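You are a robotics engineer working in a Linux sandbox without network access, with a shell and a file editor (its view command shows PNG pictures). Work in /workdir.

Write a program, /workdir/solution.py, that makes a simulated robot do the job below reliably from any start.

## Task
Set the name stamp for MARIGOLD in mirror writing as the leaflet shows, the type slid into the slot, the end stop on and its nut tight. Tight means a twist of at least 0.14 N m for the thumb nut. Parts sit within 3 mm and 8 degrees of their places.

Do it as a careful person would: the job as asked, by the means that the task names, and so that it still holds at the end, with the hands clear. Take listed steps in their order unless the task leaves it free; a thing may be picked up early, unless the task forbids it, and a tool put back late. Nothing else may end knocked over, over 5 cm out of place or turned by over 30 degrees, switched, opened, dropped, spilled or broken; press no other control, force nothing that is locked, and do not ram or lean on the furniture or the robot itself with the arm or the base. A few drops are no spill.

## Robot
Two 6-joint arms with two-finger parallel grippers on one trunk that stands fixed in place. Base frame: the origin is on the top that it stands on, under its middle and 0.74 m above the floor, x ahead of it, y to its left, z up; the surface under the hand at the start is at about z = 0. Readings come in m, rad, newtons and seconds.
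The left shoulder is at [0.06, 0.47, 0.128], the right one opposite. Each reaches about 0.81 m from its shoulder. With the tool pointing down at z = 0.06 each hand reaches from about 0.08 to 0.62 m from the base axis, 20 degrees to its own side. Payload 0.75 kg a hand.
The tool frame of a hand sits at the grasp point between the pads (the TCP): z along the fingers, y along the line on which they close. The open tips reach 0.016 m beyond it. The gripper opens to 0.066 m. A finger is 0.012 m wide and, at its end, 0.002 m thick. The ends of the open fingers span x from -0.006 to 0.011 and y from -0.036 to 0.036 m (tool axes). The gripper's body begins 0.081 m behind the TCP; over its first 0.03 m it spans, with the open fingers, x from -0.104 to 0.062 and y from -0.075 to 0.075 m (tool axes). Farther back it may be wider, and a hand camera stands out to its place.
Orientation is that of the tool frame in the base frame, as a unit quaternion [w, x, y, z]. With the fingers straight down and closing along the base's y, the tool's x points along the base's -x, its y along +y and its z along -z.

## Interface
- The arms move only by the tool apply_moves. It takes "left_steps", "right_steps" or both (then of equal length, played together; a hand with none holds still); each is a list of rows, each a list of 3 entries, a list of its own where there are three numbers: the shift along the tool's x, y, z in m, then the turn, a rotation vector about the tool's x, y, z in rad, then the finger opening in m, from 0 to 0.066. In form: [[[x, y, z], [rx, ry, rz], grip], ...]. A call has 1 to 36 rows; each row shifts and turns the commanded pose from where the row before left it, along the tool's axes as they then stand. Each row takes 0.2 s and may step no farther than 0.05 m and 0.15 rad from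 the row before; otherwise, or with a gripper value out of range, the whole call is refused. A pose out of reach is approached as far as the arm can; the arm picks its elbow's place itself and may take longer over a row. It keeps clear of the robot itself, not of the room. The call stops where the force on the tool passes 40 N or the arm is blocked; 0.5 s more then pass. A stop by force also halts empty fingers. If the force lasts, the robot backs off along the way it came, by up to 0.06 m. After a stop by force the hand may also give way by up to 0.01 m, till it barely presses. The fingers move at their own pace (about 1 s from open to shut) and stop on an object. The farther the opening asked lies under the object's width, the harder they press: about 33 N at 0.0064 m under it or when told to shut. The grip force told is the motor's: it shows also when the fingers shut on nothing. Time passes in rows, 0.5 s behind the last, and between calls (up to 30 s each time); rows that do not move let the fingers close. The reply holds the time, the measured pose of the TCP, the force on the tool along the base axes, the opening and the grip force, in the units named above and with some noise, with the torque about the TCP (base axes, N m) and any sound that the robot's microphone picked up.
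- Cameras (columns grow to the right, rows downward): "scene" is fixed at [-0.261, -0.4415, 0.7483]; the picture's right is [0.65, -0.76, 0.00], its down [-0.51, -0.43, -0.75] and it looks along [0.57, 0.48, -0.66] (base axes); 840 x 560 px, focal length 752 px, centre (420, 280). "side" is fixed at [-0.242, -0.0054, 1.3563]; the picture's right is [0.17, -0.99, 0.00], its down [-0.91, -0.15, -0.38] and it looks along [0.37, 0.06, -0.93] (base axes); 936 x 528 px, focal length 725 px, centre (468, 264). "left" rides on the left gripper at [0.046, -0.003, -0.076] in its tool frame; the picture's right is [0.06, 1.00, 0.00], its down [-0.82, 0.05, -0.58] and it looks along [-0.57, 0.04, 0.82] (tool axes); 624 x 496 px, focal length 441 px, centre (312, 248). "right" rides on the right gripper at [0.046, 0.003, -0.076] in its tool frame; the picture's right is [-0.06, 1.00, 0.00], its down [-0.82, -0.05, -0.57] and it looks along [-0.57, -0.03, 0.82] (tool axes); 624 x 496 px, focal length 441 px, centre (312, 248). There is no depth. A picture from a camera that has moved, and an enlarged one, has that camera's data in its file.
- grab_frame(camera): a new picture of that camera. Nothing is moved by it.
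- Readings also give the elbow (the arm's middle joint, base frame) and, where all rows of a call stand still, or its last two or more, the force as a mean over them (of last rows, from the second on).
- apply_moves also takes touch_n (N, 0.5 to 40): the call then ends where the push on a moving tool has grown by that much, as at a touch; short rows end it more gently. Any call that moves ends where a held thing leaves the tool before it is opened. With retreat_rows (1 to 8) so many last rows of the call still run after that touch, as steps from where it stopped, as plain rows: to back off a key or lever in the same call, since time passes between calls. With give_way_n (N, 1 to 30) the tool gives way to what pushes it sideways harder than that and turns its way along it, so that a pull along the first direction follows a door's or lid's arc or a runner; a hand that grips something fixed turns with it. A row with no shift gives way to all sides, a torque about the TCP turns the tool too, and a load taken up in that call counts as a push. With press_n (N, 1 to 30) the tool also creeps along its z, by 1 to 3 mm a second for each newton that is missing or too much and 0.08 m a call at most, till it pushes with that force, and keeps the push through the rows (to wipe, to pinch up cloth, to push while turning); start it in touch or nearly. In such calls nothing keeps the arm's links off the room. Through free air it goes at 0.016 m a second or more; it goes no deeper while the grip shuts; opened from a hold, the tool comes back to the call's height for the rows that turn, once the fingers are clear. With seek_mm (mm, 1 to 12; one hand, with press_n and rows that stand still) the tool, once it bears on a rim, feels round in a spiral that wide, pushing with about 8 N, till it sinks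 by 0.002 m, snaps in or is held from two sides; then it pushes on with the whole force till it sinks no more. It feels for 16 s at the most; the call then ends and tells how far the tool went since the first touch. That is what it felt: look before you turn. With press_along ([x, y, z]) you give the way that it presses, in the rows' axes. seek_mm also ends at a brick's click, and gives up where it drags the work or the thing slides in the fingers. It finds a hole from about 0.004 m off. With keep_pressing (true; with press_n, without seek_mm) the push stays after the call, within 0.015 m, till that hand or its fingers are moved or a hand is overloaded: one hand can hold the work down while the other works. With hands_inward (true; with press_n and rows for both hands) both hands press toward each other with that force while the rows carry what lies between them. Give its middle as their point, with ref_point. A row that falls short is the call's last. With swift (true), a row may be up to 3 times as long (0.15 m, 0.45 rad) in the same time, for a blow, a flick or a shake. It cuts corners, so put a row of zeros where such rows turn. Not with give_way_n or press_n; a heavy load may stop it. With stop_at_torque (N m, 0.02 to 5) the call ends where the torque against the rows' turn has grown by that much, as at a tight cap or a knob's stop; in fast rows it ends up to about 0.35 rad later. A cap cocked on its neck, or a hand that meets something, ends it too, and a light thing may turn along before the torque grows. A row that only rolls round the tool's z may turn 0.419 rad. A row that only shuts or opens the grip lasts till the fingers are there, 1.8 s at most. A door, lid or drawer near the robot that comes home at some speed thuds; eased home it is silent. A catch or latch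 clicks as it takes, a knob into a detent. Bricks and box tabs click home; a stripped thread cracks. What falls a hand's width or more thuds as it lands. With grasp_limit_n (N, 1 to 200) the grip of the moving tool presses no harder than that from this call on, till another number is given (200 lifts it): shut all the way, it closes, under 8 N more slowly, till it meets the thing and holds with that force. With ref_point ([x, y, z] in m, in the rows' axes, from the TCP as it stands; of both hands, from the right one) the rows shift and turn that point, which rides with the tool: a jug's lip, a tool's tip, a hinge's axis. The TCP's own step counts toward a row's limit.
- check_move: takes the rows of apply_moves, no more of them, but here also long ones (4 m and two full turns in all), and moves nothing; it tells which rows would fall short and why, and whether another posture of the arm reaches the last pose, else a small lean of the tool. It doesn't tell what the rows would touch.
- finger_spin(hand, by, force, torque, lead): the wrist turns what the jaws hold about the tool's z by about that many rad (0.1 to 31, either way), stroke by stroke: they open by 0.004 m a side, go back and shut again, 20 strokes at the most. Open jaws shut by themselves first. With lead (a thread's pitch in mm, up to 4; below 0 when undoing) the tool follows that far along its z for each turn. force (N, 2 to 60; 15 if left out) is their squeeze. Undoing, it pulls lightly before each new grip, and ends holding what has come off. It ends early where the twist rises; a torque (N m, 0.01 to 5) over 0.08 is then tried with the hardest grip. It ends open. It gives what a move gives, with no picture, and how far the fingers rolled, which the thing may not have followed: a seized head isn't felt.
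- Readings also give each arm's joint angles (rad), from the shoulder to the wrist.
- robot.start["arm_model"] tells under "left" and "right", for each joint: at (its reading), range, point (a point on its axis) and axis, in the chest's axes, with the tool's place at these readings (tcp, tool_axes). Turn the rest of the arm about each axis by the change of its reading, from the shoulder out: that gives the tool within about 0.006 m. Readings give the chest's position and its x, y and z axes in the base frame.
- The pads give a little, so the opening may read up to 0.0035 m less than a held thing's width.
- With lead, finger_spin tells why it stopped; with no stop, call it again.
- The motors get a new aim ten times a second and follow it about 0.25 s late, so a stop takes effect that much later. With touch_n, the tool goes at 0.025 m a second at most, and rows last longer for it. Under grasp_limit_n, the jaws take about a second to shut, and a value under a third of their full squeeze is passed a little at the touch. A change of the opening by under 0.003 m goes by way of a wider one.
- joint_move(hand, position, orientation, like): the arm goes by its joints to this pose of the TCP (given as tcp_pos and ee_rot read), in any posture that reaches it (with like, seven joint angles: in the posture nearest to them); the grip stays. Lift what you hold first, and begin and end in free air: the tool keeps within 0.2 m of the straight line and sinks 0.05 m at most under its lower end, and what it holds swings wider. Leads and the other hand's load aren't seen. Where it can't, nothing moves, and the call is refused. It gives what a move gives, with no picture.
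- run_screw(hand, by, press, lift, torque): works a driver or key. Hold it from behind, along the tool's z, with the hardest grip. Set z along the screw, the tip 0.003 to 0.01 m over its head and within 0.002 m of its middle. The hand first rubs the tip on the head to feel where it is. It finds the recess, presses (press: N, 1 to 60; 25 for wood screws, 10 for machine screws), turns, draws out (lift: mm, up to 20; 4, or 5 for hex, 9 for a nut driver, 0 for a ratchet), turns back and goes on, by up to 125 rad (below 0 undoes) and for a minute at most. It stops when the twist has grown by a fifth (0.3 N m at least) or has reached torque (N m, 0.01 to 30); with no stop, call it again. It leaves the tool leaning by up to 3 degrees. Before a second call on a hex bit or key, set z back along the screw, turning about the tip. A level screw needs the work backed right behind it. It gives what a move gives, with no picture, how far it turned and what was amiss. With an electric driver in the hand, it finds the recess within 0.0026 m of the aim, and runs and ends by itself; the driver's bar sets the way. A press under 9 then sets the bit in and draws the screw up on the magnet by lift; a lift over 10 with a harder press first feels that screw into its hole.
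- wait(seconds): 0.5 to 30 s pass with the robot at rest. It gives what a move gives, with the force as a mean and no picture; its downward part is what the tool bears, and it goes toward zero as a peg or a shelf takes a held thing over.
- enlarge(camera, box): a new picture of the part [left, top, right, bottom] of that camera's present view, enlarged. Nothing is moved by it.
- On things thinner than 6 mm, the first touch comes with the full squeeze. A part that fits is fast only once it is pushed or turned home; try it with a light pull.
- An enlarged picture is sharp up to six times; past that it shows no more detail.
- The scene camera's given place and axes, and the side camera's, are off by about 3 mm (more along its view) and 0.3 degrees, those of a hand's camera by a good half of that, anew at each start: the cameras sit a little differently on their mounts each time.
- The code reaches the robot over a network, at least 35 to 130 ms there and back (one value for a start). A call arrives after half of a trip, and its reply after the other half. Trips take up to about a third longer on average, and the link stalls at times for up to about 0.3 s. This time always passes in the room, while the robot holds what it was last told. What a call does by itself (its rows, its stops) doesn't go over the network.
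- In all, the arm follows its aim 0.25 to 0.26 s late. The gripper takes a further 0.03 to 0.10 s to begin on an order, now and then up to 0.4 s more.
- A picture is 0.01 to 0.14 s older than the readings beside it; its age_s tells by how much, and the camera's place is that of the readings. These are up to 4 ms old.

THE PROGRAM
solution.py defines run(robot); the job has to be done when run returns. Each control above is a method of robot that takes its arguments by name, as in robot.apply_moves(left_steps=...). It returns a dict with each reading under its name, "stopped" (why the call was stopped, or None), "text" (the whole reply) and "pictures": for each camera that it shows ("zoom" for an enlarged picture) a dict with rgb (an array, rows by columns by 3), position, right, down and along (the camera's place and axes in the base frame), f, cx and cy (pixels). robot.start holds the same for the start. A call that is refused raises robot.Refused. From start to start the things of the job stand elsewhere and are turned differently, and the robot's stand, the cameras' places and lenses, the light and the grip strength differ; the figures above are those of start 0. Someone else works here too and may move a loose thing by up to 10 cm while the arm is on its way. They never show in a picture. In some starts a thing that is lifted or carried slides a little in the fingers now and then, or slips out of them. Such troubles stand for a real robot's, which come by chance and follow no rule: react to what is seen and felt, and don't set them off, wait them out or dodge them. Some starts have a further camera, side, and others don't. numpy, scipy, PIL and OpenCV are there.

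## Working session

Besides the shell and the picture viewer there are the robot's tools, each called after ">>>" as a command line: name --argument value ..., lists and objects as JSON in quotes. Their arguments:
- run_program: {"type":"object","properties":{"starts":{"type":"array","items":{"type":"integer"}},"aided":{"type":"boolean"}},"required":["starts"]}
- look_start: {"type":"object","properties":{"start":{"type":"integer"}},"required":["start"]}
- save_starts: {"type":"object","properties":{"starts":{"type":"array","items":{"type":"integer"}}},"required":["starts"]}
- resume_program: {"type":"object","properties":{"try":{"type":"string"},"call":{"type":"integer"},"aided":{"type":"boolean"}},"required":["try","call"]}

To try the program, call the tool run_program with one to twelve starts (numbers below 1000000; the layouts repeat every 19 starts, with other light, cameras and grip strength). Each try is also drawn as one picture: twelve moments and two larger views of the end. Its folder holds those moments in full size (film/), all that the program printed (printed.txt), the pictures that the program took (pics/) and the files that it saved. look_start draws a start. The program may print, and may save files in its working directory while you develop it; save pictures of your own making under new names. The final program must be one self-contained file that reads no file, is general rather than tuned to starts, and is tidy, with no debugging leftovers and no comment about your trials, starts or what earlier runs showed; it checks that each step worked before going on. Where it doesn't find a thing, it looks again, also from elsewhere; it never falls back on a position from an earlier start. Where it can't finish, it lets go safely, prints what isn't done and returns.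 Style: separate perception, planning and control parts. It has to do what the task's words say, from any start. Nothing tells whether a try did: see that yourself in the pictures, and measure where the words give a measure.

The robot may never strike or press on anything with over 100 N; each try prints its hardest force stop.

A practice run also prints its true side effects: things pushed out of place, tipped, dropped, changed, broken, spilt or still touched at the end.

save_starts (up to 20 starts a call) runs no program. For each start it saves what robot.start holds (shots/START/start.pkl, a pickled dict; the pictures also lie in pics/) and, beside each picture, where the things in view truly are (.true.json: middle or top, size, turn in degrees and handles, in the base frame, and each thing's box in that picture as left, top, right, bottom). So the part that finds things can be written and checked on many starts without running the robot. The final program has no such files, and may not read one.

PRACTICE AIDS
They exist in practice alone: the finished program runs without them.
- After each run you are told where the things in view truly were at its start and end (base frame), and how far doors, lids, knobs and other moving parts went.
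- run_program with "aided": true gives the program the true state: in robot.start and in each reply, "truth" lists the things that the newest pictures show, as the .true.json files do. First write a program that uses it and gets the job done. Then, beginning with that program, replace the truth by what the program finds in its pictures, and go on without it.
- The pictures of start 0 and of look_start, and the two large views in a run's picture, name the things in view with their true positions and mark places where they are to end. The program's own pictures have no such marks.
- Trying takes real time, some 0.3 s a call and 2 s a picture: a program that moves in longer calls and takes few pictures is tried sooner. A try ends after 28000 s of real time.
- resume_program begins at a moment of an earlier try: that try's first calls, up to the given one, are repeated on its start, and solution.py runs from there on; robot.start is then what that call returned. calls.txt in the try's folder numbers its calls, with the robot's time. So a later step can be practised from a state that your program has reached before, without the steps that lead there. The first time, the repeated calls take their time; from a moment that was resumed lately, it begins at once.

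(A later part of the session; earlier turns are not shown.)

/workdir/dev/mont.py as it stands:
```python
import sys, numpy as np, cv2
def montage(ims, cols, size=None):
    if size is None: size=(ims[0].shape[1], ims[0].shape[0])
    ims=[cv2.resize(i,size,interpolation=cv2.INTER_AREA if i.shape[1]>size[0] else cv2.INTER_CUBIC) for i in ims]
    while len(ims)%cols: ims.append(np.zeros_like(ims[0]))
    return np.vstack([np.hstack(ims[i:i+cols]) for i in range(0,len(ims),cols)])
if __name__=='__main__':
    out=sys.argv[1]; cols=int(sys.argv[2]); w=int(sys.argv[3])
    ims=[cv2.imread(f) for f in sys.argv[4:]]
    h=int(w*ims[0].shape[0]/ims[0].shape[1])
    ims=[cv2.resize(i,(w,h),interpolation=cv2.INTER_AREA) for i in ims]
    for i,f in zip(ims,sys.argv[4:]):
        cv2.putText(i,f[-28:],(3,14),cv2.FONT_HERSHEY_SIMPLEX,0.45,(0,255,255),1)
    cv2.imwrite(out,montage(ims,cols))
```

>>> run_program --starts '[0]'

```text
start 0: the program ran to its end; ended at 346 s after 210 calls; force stops 0; side effects: none; picture: runs/008_start0/film.png
truly, at the start (base frame, m): blank spacer middle [0.176, -0.006, 0.011], turned -104.0 degrees; letter d type middle [0.152, -0.106, 0.013], turned -126.0 degrees; letter l type middle [0.251, 0.119, 0.013], turned -24.0 degrees; letter o type middle [0.259, -0.099, 0.013], turned 166.0 degrees; letter g type middle [0.136, 0.27, 0.013], turned -177.0 degrees; letter i type middle [0.231, -0.293, 0.013], turned 77.0 degrees; letter r type middle [0.49, 0.054, 0.013], turned -137.0 degrees; letter a type middle [0.225, 0.007, 0.013], turned -72.0 degrees; letter m type middle [0.262, 0.169, 0.013], turned 163.0 degrees; blank spacer middle [0.232, -0.196, 0.011], turned -49.0 degrees; end stop middle [0.106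, 0.061, 0.01], turned 135.0 degrees; thumb nut middle [0.184, 0.145, 0.007], turned 27.0 degrees; letter n type middle [0.39, -0.24, 0.013], turned -94.0 degrees; type holder middle [0.335, 0.02, 0.021], turned -90.0 degrees; letter e type middle [0.39, 0.28, 0.013], turned -87.0 degrees; knurled nut middle [0.43, -0.45, 0.005], turned -90.0 degrees
truly, at the end (base frame, m): blank spacer middle [0.239, -0.038, 0.011], turned -97.0 degrees; letter d type middle [0.336, 0.117, 0.042], turned -90.0 degrees; letter l type middle [0.336, 0.102, 0.042], turned -90.0 degrees; letter o type middle [0.334, 0.078, 0.033], turned 90.0 degrees; letter g type middle [0.136, 0.27, 0.013], turned -177.0 degrees; letter i type middle [0.231, -0.293, 0.013], turned 77.0 degrees; letter r type middle [0.49, 0.054, 0.013], turned -137.0 degrees; letter a type middle [0.225, 0.007, 0.013], turned -72.0 degrees; letter m type middle [0.262, 0.169, 0.013], turned 163.0 degrees; blank spacer middle [0.232, -0.196, 0.011], turned -49.0 degrees; end stop middle [0.106, 0.061, 0.01], turned 135.0 degrees; thumb nut middle [0.184, 0.145, 0.007], turned 27.0 degrees; buckle middle [0.225, -0.448, 0.016], turned -90.0 degrees; knurled nut middle [0.43, -0.45, 0.005], turned -90.0 degrees; letter e type middle [0.39, 0.28, 0.013], turned -87.0 degrees; leaflet middle [0.526, 0.329, 0.133], turned -91.0 degrees
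.  4.4 7.2] [ 0.8 -1.1 -0.2] lag [ 0.8 -5.7 -6.5 -7.1 -7.9 12.6] F [-0.2, 0.4, 1.9] op 17.3 33.3
[188] low err [1.5 5.1 9.3] [ 1.2 -0.9  0.1] lag [  6.6 -12.1  -2.4  -2.9  -8.1   5.2] F [2.7, 1.1, 7.2] op 17.3 33.1
[189]    inhand p057 0.92 0.59 [ 0.1 -0.1 -0.1] [0.2 0.1 0. ]
[189]    local 0.9271447854315416 0.4647599591419816 [-1.1  0.3 -0.1] [-0.1 -0.2  0.1]
[189]       nudge [0.3 5.6 7.2] [ 1.2 -0.9  0.3] lag [  6.6 -12.1  -2.4  -2.9  -8.1   5.2]
[190]       nudge [0.6 3.9 7. ] [ 0.8 -0.9 -0.2] lag [  9.7 -22.1 -11.3   1.   -7.8   5.3]
[191]       nudge [-0.1  0.1  4.3] [ 0.2 -0.7  0.1] lag [  8.8 -28.6  -7.4   3.6  -7.5   0.3]
[192]       nudge [0.9 1.2 3.2] [ 0.5 -0.8 -0.1] lag [  9.8 -31.4  -8.3  -4.1  -3.1   3.3]
[193]       nudge [1.  0.7 2.7] [ 0.5 -0.7 -0.3] lag [  8.6 -34.7  -8.1  -2.6  -6.1   4.9]
[194]       nudge [ 2.2 -0.1  2.6] [ 0.5 -0.8 -0.4] lag [  6.6 -37.7  -9.3  -5.6  -8.    7.9]
[195] settled err [ 0.4 -1.1  1. ] [ 0.2 -0.3 -0.1] lag [ -3.5 -37.6 -10.6  -5.   -3.2   6.4] F [5.7, 7.9, -2.8] op 17.3 33.2
[196] in err [-0.5  3.4 -0.6] [ 0.1 -0.1  0.3] lag [ 1.9 11.7 -2.5 -5.2 -7.8  0. ] F [-1.4, -2.0, 17.6] op 17.3 32.3
[197]    inhand p058 0.89 0.59 [-0.   0.2  0. ] [-0.5  0.  -0.1]
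[198] slide 50 err [-0.1  2.2 -0.6] [-0.  -0.3  0.1] lag [ 7.6  9.5 -9.9 -8.  -4.4  6.9] F [-5.0, -9.1, 11.6] op 17.3 33.3
[199] slide 30 err [-0.5  2.9  0.1] [ 0.1 -0.4  0.3] lag [  8.8   8.6 -10.9  -8.2  -4.5   5.2] F [-5.9, -11.2, 11.2] op 17.3 33.1
[200] slide -14 err [-1.2  2.1  0.2] [-0.1 -0.4  0.3] lag [  9.6   7.   -9.3 -10.6  -2.1   4.8] F [-6.2, -11.9, 10.1] op 17.3 33.0
[201] slide -47 err [-0.6  2.8  0.1] [-0.  -0.6  0.4] lag [  9.4  11.2 -17.3 -12.2  -0.2   3.7] F [-7.3, -13.8, 9.7] op 17.3 33.0
[202] slide -57 err [-1.3  3.1 -0.8] [-0.1 -0.6  0.5] lag [ 10.7  13.5 -19.3 -12.5   0.4   1.3] F [-5.7, -11.9, 9.5] op 17.3 33.0
[203] slide -62 err [-0.9  3.1  0.1] [-0.1 -0.5  0.5] lag [  9.7  17.4 -29.9 -11.7   7.6   1.5] F [-6.6, -13.2, 9.9] op 17.3 32.5
[204] slide -67 err [-1.1  2.7 -0.3] [-0.2 -0.4  0.4] lag [  9.7  21.3 -36.7 -11.8  13.    4.3] F [-6.7, -13.0, 9.3] op 17.3 33.3
[205]    inhand p059 0.71 0.59 [-0.1  0.   0.1] [ 0.  -0.   0.4]
[206] relax err [-0.8 -0.3 -0.8] [-0.1 -0.3  0.1] lag [  5.9 -26.9  20.9  -7.6 -13.4  -2.1] F [9.4, 15.3, 7.2] op 17.3 32.9
[207] open err [4.4 0.7 1.3] [ 0.4 -0.8 -0.5] lag [  0.9 -20.9   2.9 -12.6 -12.4   2.9] F [6.6, 11.9, 6.0] op 29.9 0.1
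[209]    end p060 0.9302511286890465 [-57.8   0.5  20.5] -57.45
```

```bash
cd /workdir; head -110 runs/008_start0/printed.txt | cut -c1-190
```

```text
[61] blank left [-0.1  0.  -1. ] [-1.   0.   0.1] 41.6 0.03978667366422035
[63] hover err [ 2.6 -1.7  6.4] [-0.6 -0.4 -0.2] lag [  0.3  -5.4 -15.9  -2.5   2.5  -1.6] F [-2.2, 7.7, 0.6] op 42.1 0.1
[64]    seen p029 0.8836778390232205 [-0.6 -0.1  1.4  0.  -0.   0. ]
[65] near err [ 0.8 -2.2  5.7] [-0.7 -0.1 -0. ] lag [ 1.2 -5.5 -2.4 -0.8  0.4  0.2] F [0.2, -0.5, 2.2] op 42.1 0.0
[66] down err [ 1.3 -4.3  8. ] [-0.9 -0.2 -0. ] lag [ 0.5 -7.5 -7.   3.6  2.  -4.2] F [-0.5, -0.8, 1.7] op 42.1 0.0
[66]       nudge [ 1.3 -4.3  8. ] [-0.9 -0.2 -0. ] lag [ 0.5 -7.5 -7.   3.6  2.  -4.2]
[67]       nudge [ 1.9 -4.5  8. ] [-1.  -0.4 -0.1] lag [  0.5 -23.9 -13.9   0.6  -0.   -4.2]
[68]       nudge [ 1.5 -2.8  7.4] [-0.6 -0.2  0.3] lag [  0.5 -31.8 -19.1  -3.8   1.4   2.8]
[69]       nudge [0.6 0.6 1.9] [ 0.2 -0.   0.1] lag [ -3.2 -32.4 -17.9  -4.6   5.2   0.5]
[70]       nudge [-0.1  1.4 -0.1] [ 0.3 -0.   0. ] lag [ -2.2 -32.7 -15.   -6.    6.5   0.5]
[71] settled err [-0.7 -2.4  1.2] [-0.4 -0.   0.1] lag [ -0.2 -31.7  -1.7  -3.8   3.5   2.5] F [3.6, -9.6, -2.4] op 42.1 0.0
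[72]    inhand p030 0.84 1.0 [ 1.9  0.3 -0.2] [ 0.1 -2.3 -0.2]
[73] shut err [-1.3 -3.3  0.4] [-0.5  0.1  0.2] lag [ -0.2 -29.7  -1.7   0.2  -0.5   2.5] F [1.8, -6.4, -0.3] op 16.9 32.6
[74]    inhand p031 0.85 0.65 [ 3.2 -0.1 -0.7] [ 0.4 -2.  -0.2]
[75] lifted err [ 1.4 -0.7  8.5] [-2.9  0.6 -0.3] lag [  2.2 -31.8 -18.3   3.1   7.5   2. ] F [0.1, -1.8, -4.4] op 16.9 32.8
[76]    inhand p032 0.8 0.65 [-0.  0.  0.] [-0.1  0.1 -0.1]
[77] STOPPED apply_moves stopped in row 10 (left hand): the held thing left the tool; the commanded pose is now the measured one
[77] TEXT apply_moves stopped in row 10 (left hand): the held thing left the tool; the commanded pose is now the measured one
[77] over err [30.4 -2.6 20.3] [-2.1 -0.9  2.2] lag [0. 0. 0. 0. 0. 0.] F [7.3, -15.2, -0.1] op 0.0 22.8
[78] low err [ -1.7   2.5 -17.3] [1.7 0.8 0. ] lag [ -1.2  33.5 -10.9  -1.2   3.4   0.2] F [-0.1, 0.0, 1.2] op 0.0 23.4
[79]    inhand p033 0.3 0.81 [ 4.7 -0.2  0.6] [ 1.6 -2.5 -1.4]
[79]    local 0.8811337419095032 0.18831822759315206 [ 0.3  3.4 -0. ] [-0. -0.  0.]
[79]       nudge [ -1.5  10.7 -19.5] [-0.8  2.2 -1.6] lag [ -1.2  33.5 -10.9  -1.2   3.4   0.2]
[80]       nudge [ -0.3   3.6 -13.3] [-1.9  1.  -0.5] lag [-2.  27.   5.1  0.6 -0.8  0. ]
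[81]       nudge [ 0.1  2.8 -9.9] [-1.7  0.3 -0.4] lag [-2.5 27.   4.6 -0.2 -3.8 -5.8]
[82]       nudge [ 0.6  0.9 -2.7] [-1.8  0.2  0.1] lag [ -3.7  27.  -10.4   4.8   7.3  -0.6]
[83]       nudge [ 0.9 -0.1  1.3] [-1.6 -0.4  0.2] lag [-1.3 27.  -6.6 -1.7  1.7  5. ]
[84]       nudge [-1.1  2.4 -9. ] [-0.3  0.1 -0.2] lag [ -1.6   2.9 -10.6   1.4   2.4   1. ]
[85]       nudge [ 1.  -0.4 -2.4] [-0.8 -0.4 -0.1] lag [-1.6 10.1 -8.9 -0.6  2.9 -3.8]
[86]       nudge [ 1.7 -1.8  2.8] [-0.9 -0.4 -0.3] lag [ -1.6  14.1 -15.3  -0.6   6.3  -6.6]
[87]       nudge [ -1.2   2.  -11.3] [0.9 0.6 0.2] lag [ -1.    6.4 -17.3  -3.6   2.    1.6]
[88]       nudge [ -1.3   1.3 -10.2] [ 0.7  0.5 -0.2] lag [-1.  15.9  9.4 -2.4 -4.5 -2.1]
[89] settled err [-0.  -1.5 -2.4] [ 0.2  0.3 -0.3] lag [-1.  24.8 -9.3 -1.4  8.  -4.2] F [2.8, -5.8, 2.3] op 0.0 22.9
[90] in err [ -1.7   4.1 -12.3] [1.7 0.7 0.2] lag [-0.2 24.7 -7.  -2.9  4.6  3.5] F [2.8, -5.5, 2.3] op 0.0 23.2
[91]    inhand p034 0.33 0.91 [3.1 2.1 2.5] [-1.5 -1.  -0.4]
[92] slide 50 err [-2.   0.2 -8.8] [1.1 0.7 0.2] lag [-0.4  4.5 -5.3 -2.4  4.4  4.8] F [1.0, -3.3, -3.0] op 0.0 22.8
[93] slide 30 err [-0.6  2.2 -8.4] [1.3 0.5 0.1] lag [-2.   1.  -0.1 -3.7  3.6  2.2] F [6.3, -10.2, -0.9] op 0.0 22.7
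[94] slide -37 err [ 0.6  2.2 -9.5] [1.3 0.4 0.1] lag [-2.9  5.6  0.  -7.1 -1.6  3.6] F [6.0, -8.4, -1.6] op 0.0 22.9
[95] slide -94 err [-0.6  1.8 -9.4] [1.9 0.6 0.1] lag [  3.   11.   -6.9 -17.2   7.6  15.9] F [3.4, -4.2, -2.9] op 0.0 23.5
[96] slide -104 err [ 1.4  0.2 -3.2] [ 0.8 -0.2 -0.2] lag [  0.5  17.4  -1.9 -18.    4.4  12.7] F [2.9, -3.8, 0.3] op 0.0 22.3
[97] slide -109 err [ 0.8  1.2 -1.3] [ 0.8  0.2 -0. ] lag [ -2.   13.3  -2.9 -14.4   5.2   6.9] F [3.5, -4.8, -2.0] op 0.0 22.9
[98] slide -114 err [ 1.8 -0.4  2.7] [ 0.5 -0.5  0. ] lag [  1.4   7.7  -3.1 -19.8   6.   14.2] F [5.2, -6.7, -2.2] op 0.0 22.8
[99]    inhand p035 0.65 0.85 [ 1.2 -1.7 -3.5] [-0.1 -6.9 -0.3]
[100] relax err [-0.6  1.9 -8.2] [ 1.2  0.3 -0.2] lag [  6.5  21.1  -8.4 -16.7   3.5  10.3] F [-2.7, 2.6, -1.8] op 0.0 22.8
[101] open err [-0.3  2.2 -8.2] [ 1.2  0.3 -0.2] lag [  5.5  21.1  -8.4 -16.7   3.5   8.3] F [-0.1, 0.1, 0.0] op 29.9 0.0
[103]    end p036 0.5123543713499178 [-99.3  -0.4  19.5] -104.3
[103] letter D left [ 0.1  0.  -1. ] [-1.   0.  -0.1] 41.6 0.039991274877039164
[104] hover err [ -1.5   0.3 -14.6] [ 1.1  1.1 -0.2] lag [ -0.2  28.6  -8.1  13.4   0.5 -10.3] F [-2.3, 14.4, -2.1] op 42.1 0.0
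[105]    seen p037 0.8810409533193166 [-0.3 -0.1  1.6 -0.   0.   0. ]
[106] near err [ -2.1   0.7 -12.9] [ 1.   0.8 -0.3] lag [-2.9 24.4  4.9 14.4 -5.9 -9.3] F [-1.3, 2.7, 1.7] op 42.1 0.1
[107] down err [ -2.6   1.  -10. ] [ 0.8  0.8 -0.2] lag [ 0.1 21.8  0.3 14.8 -1.8 -8.3] F [-2.6, 12.7, -1.2] op 42.1 0.1
[107]       nudge [ -2.6   1.  -10. ] [ 0.8  0.8 -0.2] lag [ 0.1 21.8  0.3 14.8 -1.8 -8.3]
[108]       nudge [-0.2  0.7 -7.9] [0.7 0.8 0.1] lag [-0.4 27.   4.6 20.2 -5.3 -8.3]
[109]       nudge [ 1.2  1.3 -6.5] [ 0.9  0.4 -0. ] lag [-3.  27.   4.6 15.5 -4.6 -8.3]
[110]       nudge [-1.6 -0.4 -2.9] [0.3 1.1 0.2] lag [ -4.3  21.    8.6  10.  -10.3  -6.3]
[111]       nudge [-1.8  0.4 -2. ] [ 0.5  1.1 -0.2] lag [-4.3 23.9  7.2 16.5 -6.8 -3.5]
[112] settled err [-0.  -0.5  2.4] [ 0.3  0.7 -0.5] lag [-4.3 22.9 -0.6 15.6  0.2 -7.9] F [0.4, 0.0, 1.6] op 42.1 0.0
[113]    inhand p038 0.87 1.0 [-0.4 -0.3 -1. ] [ 0.8 -0.1  0.6]
[114] shut err [-0.  -0.5  2.4] [ 0.3  0.7 -0.5] lag [-4.3 22.9 -0.6 15.6  0.2 -7.9] F [-0.1, 1.4, 2.7] op 16.9 32.3
[115]    inhand p039 0.9 0.57 [-0.5 -0.1 -1.1] [ 0.3 -0.3 -0.6]
[116] lifted err [ -1.4   2.  -10.4] [ 1.   0.4 -0.7] lag [-5.5 15.2 -0.6 14.8  1.4 -6.5] F [-0.6, 2.9, -0.8] op 16.9 33.3
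[117]    inhand p040 0.89 0.57 [-0.1  0.  -0.2] [-0.  -0.4 -0. ]
[118] over err [ -1.6   1.4 -14.6] [ 0.9  0.7 -0.3] lag [ -2.9  13.5  19.9   0.3 -15.4  -2.5] F [-5.5, 10.8, -2.6] op 16.9 33.3
[119] low err [ 0.6 -0.5 -4.1] [0.3 0.1 0.1] lag [ -2.7  17.  -10.8   0.9   2.8  -1.6] F [4.9, -10.4, 0.5] op 16.9 33.0
[120]    inhand p041 0.89 0.57 [ 0.1 -0.1  0.1] [0.2 0.3 0. ]
[120]    local 0.9019024016864227 0.22782037239868566 [ 0.1 -0.  -0.2] [-0.1  0.  -0.1]
[120]       nudge [ 0.6 -0.5 -6. ] [-0.2 -0.1 -0. ] lag [ -2.7  17.  -10.8   0.9   2.8  -1.6]
[121]       nudge [ 0.7 -0.7  0.4] [-0.2 -0.1  0. ] lag [ -2.7  24.3 -17.1   0.9  11.   -1.3]
[122]       nudge [-1.2  2.9 -4.4] [0.7 0.4 0.1] lag [-2.7 22.3  1.9  0.9 -5.2 -0.3]
[123] settled err [ 0.5 -0.3 -1.2] [-0.1 -0.1 -0.1] lag [-2.7 25.7 -2.1  0.9  2.3  0.1] F [-2.1, 4.3, -0.6] op 16.9 32.3
[124] in err [-1.1  0.1 -4.1] [ 0.2  0.1 -0.1] lag [ -1.3   8.4  18.    1.1 -15.7  -3.7] F [4.4, -8.1, 1.0] op 16.9 33.0
[125]    inhand p042 0.9 0.57 [-0.  -0.   0.1] [0.1 0.1 0.1]
[126] slide 50 err [-0.3  4.2 -6.9] [1.4 0.8 0.2] lag [-6.3 -0.6 -3.   2.6 14.4 -2.8] F [10.6, -20.7, -2.9] op 16.9 33.2
[127] slide 30 err [ 0.6  2.4 -9. ] [1.1 0.5 0. ] lag [-5.5  1.5  1.9  1.1 -1.  -4.9] F [6.6, -13.1, 0.0] op 16.9 33.1
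[128] slide -30 err [ 1.5  3.5 -9.5] [1.3 0.5 0.1] lag [-6.6  4.3  2.  -3.7 -0.4 -3.2] F [6.1, -10.1, -0.7] op 16.9 33.4
[129] slide -80 err [ 0.4  1.4 -9.5] [1.5 0.9 0.1] lag [ -3.9  13.8 -10.3  -6.4   9.1   0.6] F [3.3, -4.6, -2.3] op 16.9 33.1
[130] slide -90 err [ 2.2  5.9 -9.5] [1.5 0.8 0.1] lag [-12.7  28.5   2.5  -8.4   5.6  -7.7] F [4.7, -7.3, 6.0] op 16.9 32.6
[131] slide -95 err [ 3.   5.6 -9.1] [1.5 0.7 0.2] lag [-12.8  29.    0.4 -10.3   8.7  -6.5] F [3.6, -7.7, 6.1] op 16.9 32.7
[132] slide -100 err [ 3.2  6.7 -9.8] [1.7 0.7 0.2] lag [-13.   29.7   2.  -14.3  11.   -4.5] F [2.4, -7.0, 7.0] op 16.9 33.0
[133]    inhand p043 0.89 0.57 [-0.1  0.1  0.2] [-0.2  0.  -0. ]
[134] relax err [  0.4  -0.  -11.5] [ 1.7  0.6 -0.4] lag [  7.   38.5 -25.  -15.1  13.8   5.7] F [-4.0, 5.7, 0.1] op 16.9 32.9
[135] open err [  0.3   1.  -12.1] [ 1.7  0.7 -0.4] lag [  5.   37.5 -21.  -13.1  11.8   2.7] F [-4.4, 5.9, -0.4] op 29.9 0.0
[137]    end p044 0.8282056567374824 [-88.7  -0.   26.7] -89.8
[137] letter L left [ 0.1 -0.  -1. ] [ 1.  -0.   0.1] 41.6 0.22738703558225992
[138] hover err [ -0.3   0.1 -11. ] [1.5 1.  0.1] lag [ 1.5 13.  -2.7  2.1  2.3 -5.2] F [3.6, -7.2, -2.0] op 42.1 0.1
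[139]    seen p045 0.8791706924909161 [-0.1 -0.   1.4  0.   0.  -0. ]
[140] near err [  0.4   0.3 -11. ] [1.5 0.8 0.1] lag [-4.5 36.9 -5.6  4.1  3.  -5.2] F [-0.3, 0.5, 2.5] op 42.1 0.0
[141] down err [  0.3   1.1 -10.4] [ 1.5  0.6 -0.2] lag [-4.4 35.8 -7.3  0.1  3.5 -6. ] F [-0.7, 2.3, 1.4] op 42.1 0.0
[141]       nudge [  0.3   1.1 -10.4] [ 1.5  0.6 -0.2] lag [-4.4 35.8 -7.3  0.1  3.5 -6. ]
[142]       nudge [-0.3  0.8 -7.7] [1.9 1.  0.2] lag [-5.2 27.  -0.   0.2  0.4 -4.5]
[143]       nudge [-0.4  0.6 -6.6] [2.  1.2 0.3] lag [-5.2 27.   3.7  2.2 -5.  -4.5]
[144]       nudge [-0.5  0.7 -5. ] [2.4 1.2 0.2] lag [-3.2 27.   0.2 -0.2  1.3 -2.5]
[145]       nudge [ 0.3 -0.8 -3.2] [2.3 1.1 0.2] lag [-3.2 27.  -1.6 -0.2 -0.6 -2.5]
[146] settled err [-0.6  1.3 -3.4] [2.8 1.3 0.4] lag [-3.2 27.  -5.1 -0.2  3.   0.5] F [2.7, -3.5, 1.4] op 42.1 0.0
[147]    inhand p046 0.85 1.0 [-2.5  0.1  4.2] [ 2.2 -2.7 -0.1]
[148] shut err [-1.   0.2 -3. ] [ 2.7  1.4 -0.2] lag [ -3.2  27.   -7.1   4.8   3.  -13.5] F [0.1, 0.4, -0.5] op 16.9 33.2
[149]    inhand p047 0.87 0.48 [-3.  -0.6  4.7] [ 1.7 -2.7 -0.1]
[150] lifted err [ 1.5 -1.7 -4.5] [-1.2 -1.1 -0.3] lag [  1.5  11.8 -17.8   1.   10.    0. ] F [1.7, -1.3, -5.1] op 16.9 32.7
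[151]    inhand p048 0.85 0.48 [ 0.1 -0.1 -0.3] [ 0.2 -0.1  0.1]
[153] over err [ -1.2   2.1 -15.1] [ 1.3  0.5 -0.1] lag [-1.7 20.3  7.5 -0.4 -6.2  1.6] F [-7.1, 12.2, -2.3] op 16.9 33.5
[154] low err [ -1.6   0.5 -10.3] [0.9 0.6 0.1] lag [ 1.9 24.3 -4.3 -1.1  2.8  1. ] F [3.3, -4.8, 0.9] op 16.9 32.8
[155]    inhand p049 0.91 0.48 [-0.1 -0.   0.4] [0.  0.2 0.2]
[155]    local 0.9207350736484601 0.4110756123535676 [-0.1  0.5  0.4] [ 0.2 -0.3 -0.1]
[155]       nudge [ -1.9   0.8 -11.8] [1.4 0.3 0.2] lag [ 1.9 24.3 -4.3 -1.1  2.8  1. ]
[156]       nudge [-0.2 -1.3 -3.4] [0.8 0.2 0.1] lag [  2.6  27.  -14.5  -1.4  10.3   4.2]
[157]       nudge [-0.5 -1.8  0.8] [0.7 0.3 0. ] lag [ 3.5 27.  -9.1 -1.2  7.1  6.1]
[158] settled err [ 0.  -1.5  0.8] [ 0.7  0.3 -0. ] lag [  3.6  27.  -10.6  -1.2   7.1   5.6] F [2.1, -2.5, 1.7] op 16.9 33.2
[159] in err [ -2.4   1.  -12.9] [ 1.2  0.8 -0. ] lag [  5.2  29.4 -10.1  -1.1   3.    5.4] F [-8.1, 13.0, -2.4] op 16.9 32.7
[160]    inhand p050 0.9 0.48 [ 0.1  0.1 -0.4] [-0.4 -0.1 -0.2]
[161] slide 50 err [-1.2  0.9 -8.6] [ 1.3  0.4 -0. ] lag [ 0.2  5.6 -8.8 -2.9  7.6  1.7] F [5.6, -11.4, -0.4] op 16.9 32.8
```

```bash
cd /workdir; sed -n '125,146p' runs/008_start0/printed.txt | cut -c1-190; cd runs/008_start0; python3 ../../dev/mont.py ../../tmp/a.png 4 460 p029.jpg p030.jpg p031.jpg p032.jpg p041.jpg p042.jpg p053.jpg p055.jpg p057.jpg p058.jpg p059.jpg p060.jpg; sed -n '70,80p' calls.txt | cut -c1-200
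```

```text
[177] down err [3.4 4.1 5.1] [ 0.9 -1.  -0. ] lag [  5.   -6.9  -2.2  -7.  -10.3   7.2] F [1.0, 0.3, 4.5] op 42.1 0.0
[177]       nudge [3.4 4.1 5.1] [ 0.9 -1.  -0. ] lag [  5.   -6.9  -2.2  -7.  -10.3   7.2]
[178]       nudge [2.7 2.  5.3] [ 0.5 -0.7  0.1] lag [  3.  -20.9 -12.1  -7.8  -5.    5.2]
[179]       nudge [1.6 2.3 4.1] [ 0.6 -0.7  0. ] lag [ -1.5 -26.9 -12.6  -8.4  -3.7   5.2]
[180]       nudge [0.4 2.3 3.7] [ 0.6 -0.4 -0.1] lag [ -1.5 -31.5 -14.7  -3.4  -3.7   5.2]
[181] settled err [ 0.3 -0.1  0.9] [ 0.3 -0.6  0.1] lag [ -1.5 -34.6  -9.2   0.3  -4.7   2.2] F [0.4, 1.8, -4.9] op 42.1 0.1
[182]    inhand p054 0.94 1.0 [-0.1 -0.1 -0.7] [ 0.5  0.2 -0.2]
[183] shut err [ 0.6 -0.7  0.3] [ 0.2 -0.7  0.1] lag [ -1.5 -34.6  -7.2  -2.7  -6.7   3.2] F [0.3, 0.0, -0.4] op 17.3 32.8
[184]    inhand p055 0.96 0.59 [ 0.4  0.1 -0. ] [ 0.4  0.3 -0.3]
[185] lifted err [1.4 4.3 7.4] [ 0.8 -0.4 -0.2] lag [  3.4 -34.  -12.1  -3.3  -2.6   4.3] F [2.4, 2.5, -5.4] op 17.3 33.2
[186]    inhand p056 0.92 0.59 [-0.  -0.  -0.1] [ 0.  -0.1  0. ]
[187] over err [3.  4.4 7.2] [ 0.8 -1.1 -0.2] lag [ 0.8 -5.7 -6.5 -7.1 -7.9 12.6] F [-0.2, 0.4, 1.9] op 17.3 33.3
[188] low err [1.5 5.1 9.3] [ 1.2 -0.9  0.1] lag [  6.6 -12.1  -2.4  -2.9  -8.1   5.2] F [2.7, 1.1, 7.2] op 17.3 33.1
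[189]    inhand p057 0.92 0.59 [ 0.1 -0.1 -0.1] [0.2 0.1 0. ]
[189]    local 0.9271447854315416 0.4647599591419816 [-1.1  0.3 -0.1] [-0.1 -0.2  0.1]
[189]       nudge [0.3 5.6 7.2] [ 1.2 -0.9  0.3] lag [  6.6 -12.1  -2.4  -2.9  -8.1   5.2]
[190]       nudge [0.6 3.9 7. ] [ 0.8 -0.9 -0.2] lag [  9.7 -22.1 -11.3   1.   -7.8   5.3]
[191]       nudge [-0.1  0.1  4.3] [ 0.2 -0.7  0.1] lag [  8.8 -28.6  -7.4   3.6  -7.5   0.3]
[192]       nudge [0.9 1.2 3.2] [ 0.5 -0.8 -0.1] lag [  9.8 -31.4  -8.3  -4.1  -3.1   3.3]
[193]       nudge [1.  0.7 2.7] [ 0.5 -0.7 -0.3] lag [  8.6 -34.7  -8.1  -2.6  -6.1   4.9]
[194]       nudge [ 2.2 -0.1  2.6] [ 0.5 -0.8 -0.4] lag [  6.6 -37.7  -9.3  -5.6  -8.    7.9]
[195] settled err [ 0.4 -1.1  1. ] [ 0.2 -0.3 -0.1] lag [ -3.5 -37.6 -10.6  -5.   -3.2   6.4] F [5.7, 7.9, -2.8] op 17.3 33.2
70 127.6 s apply_moves
71 128.6 s apply_moves
72 128.7 s grab_frame
73 130.0 s apply_moves
74 130.1 s grab_frame
75 132.4 s apply_moves
76 132.6 s grab_frame
77 135.3 s apply_moves
78 137.5 s apply_moves
79 137.6 s grab_frame
80 138.7 s apply_moves
```

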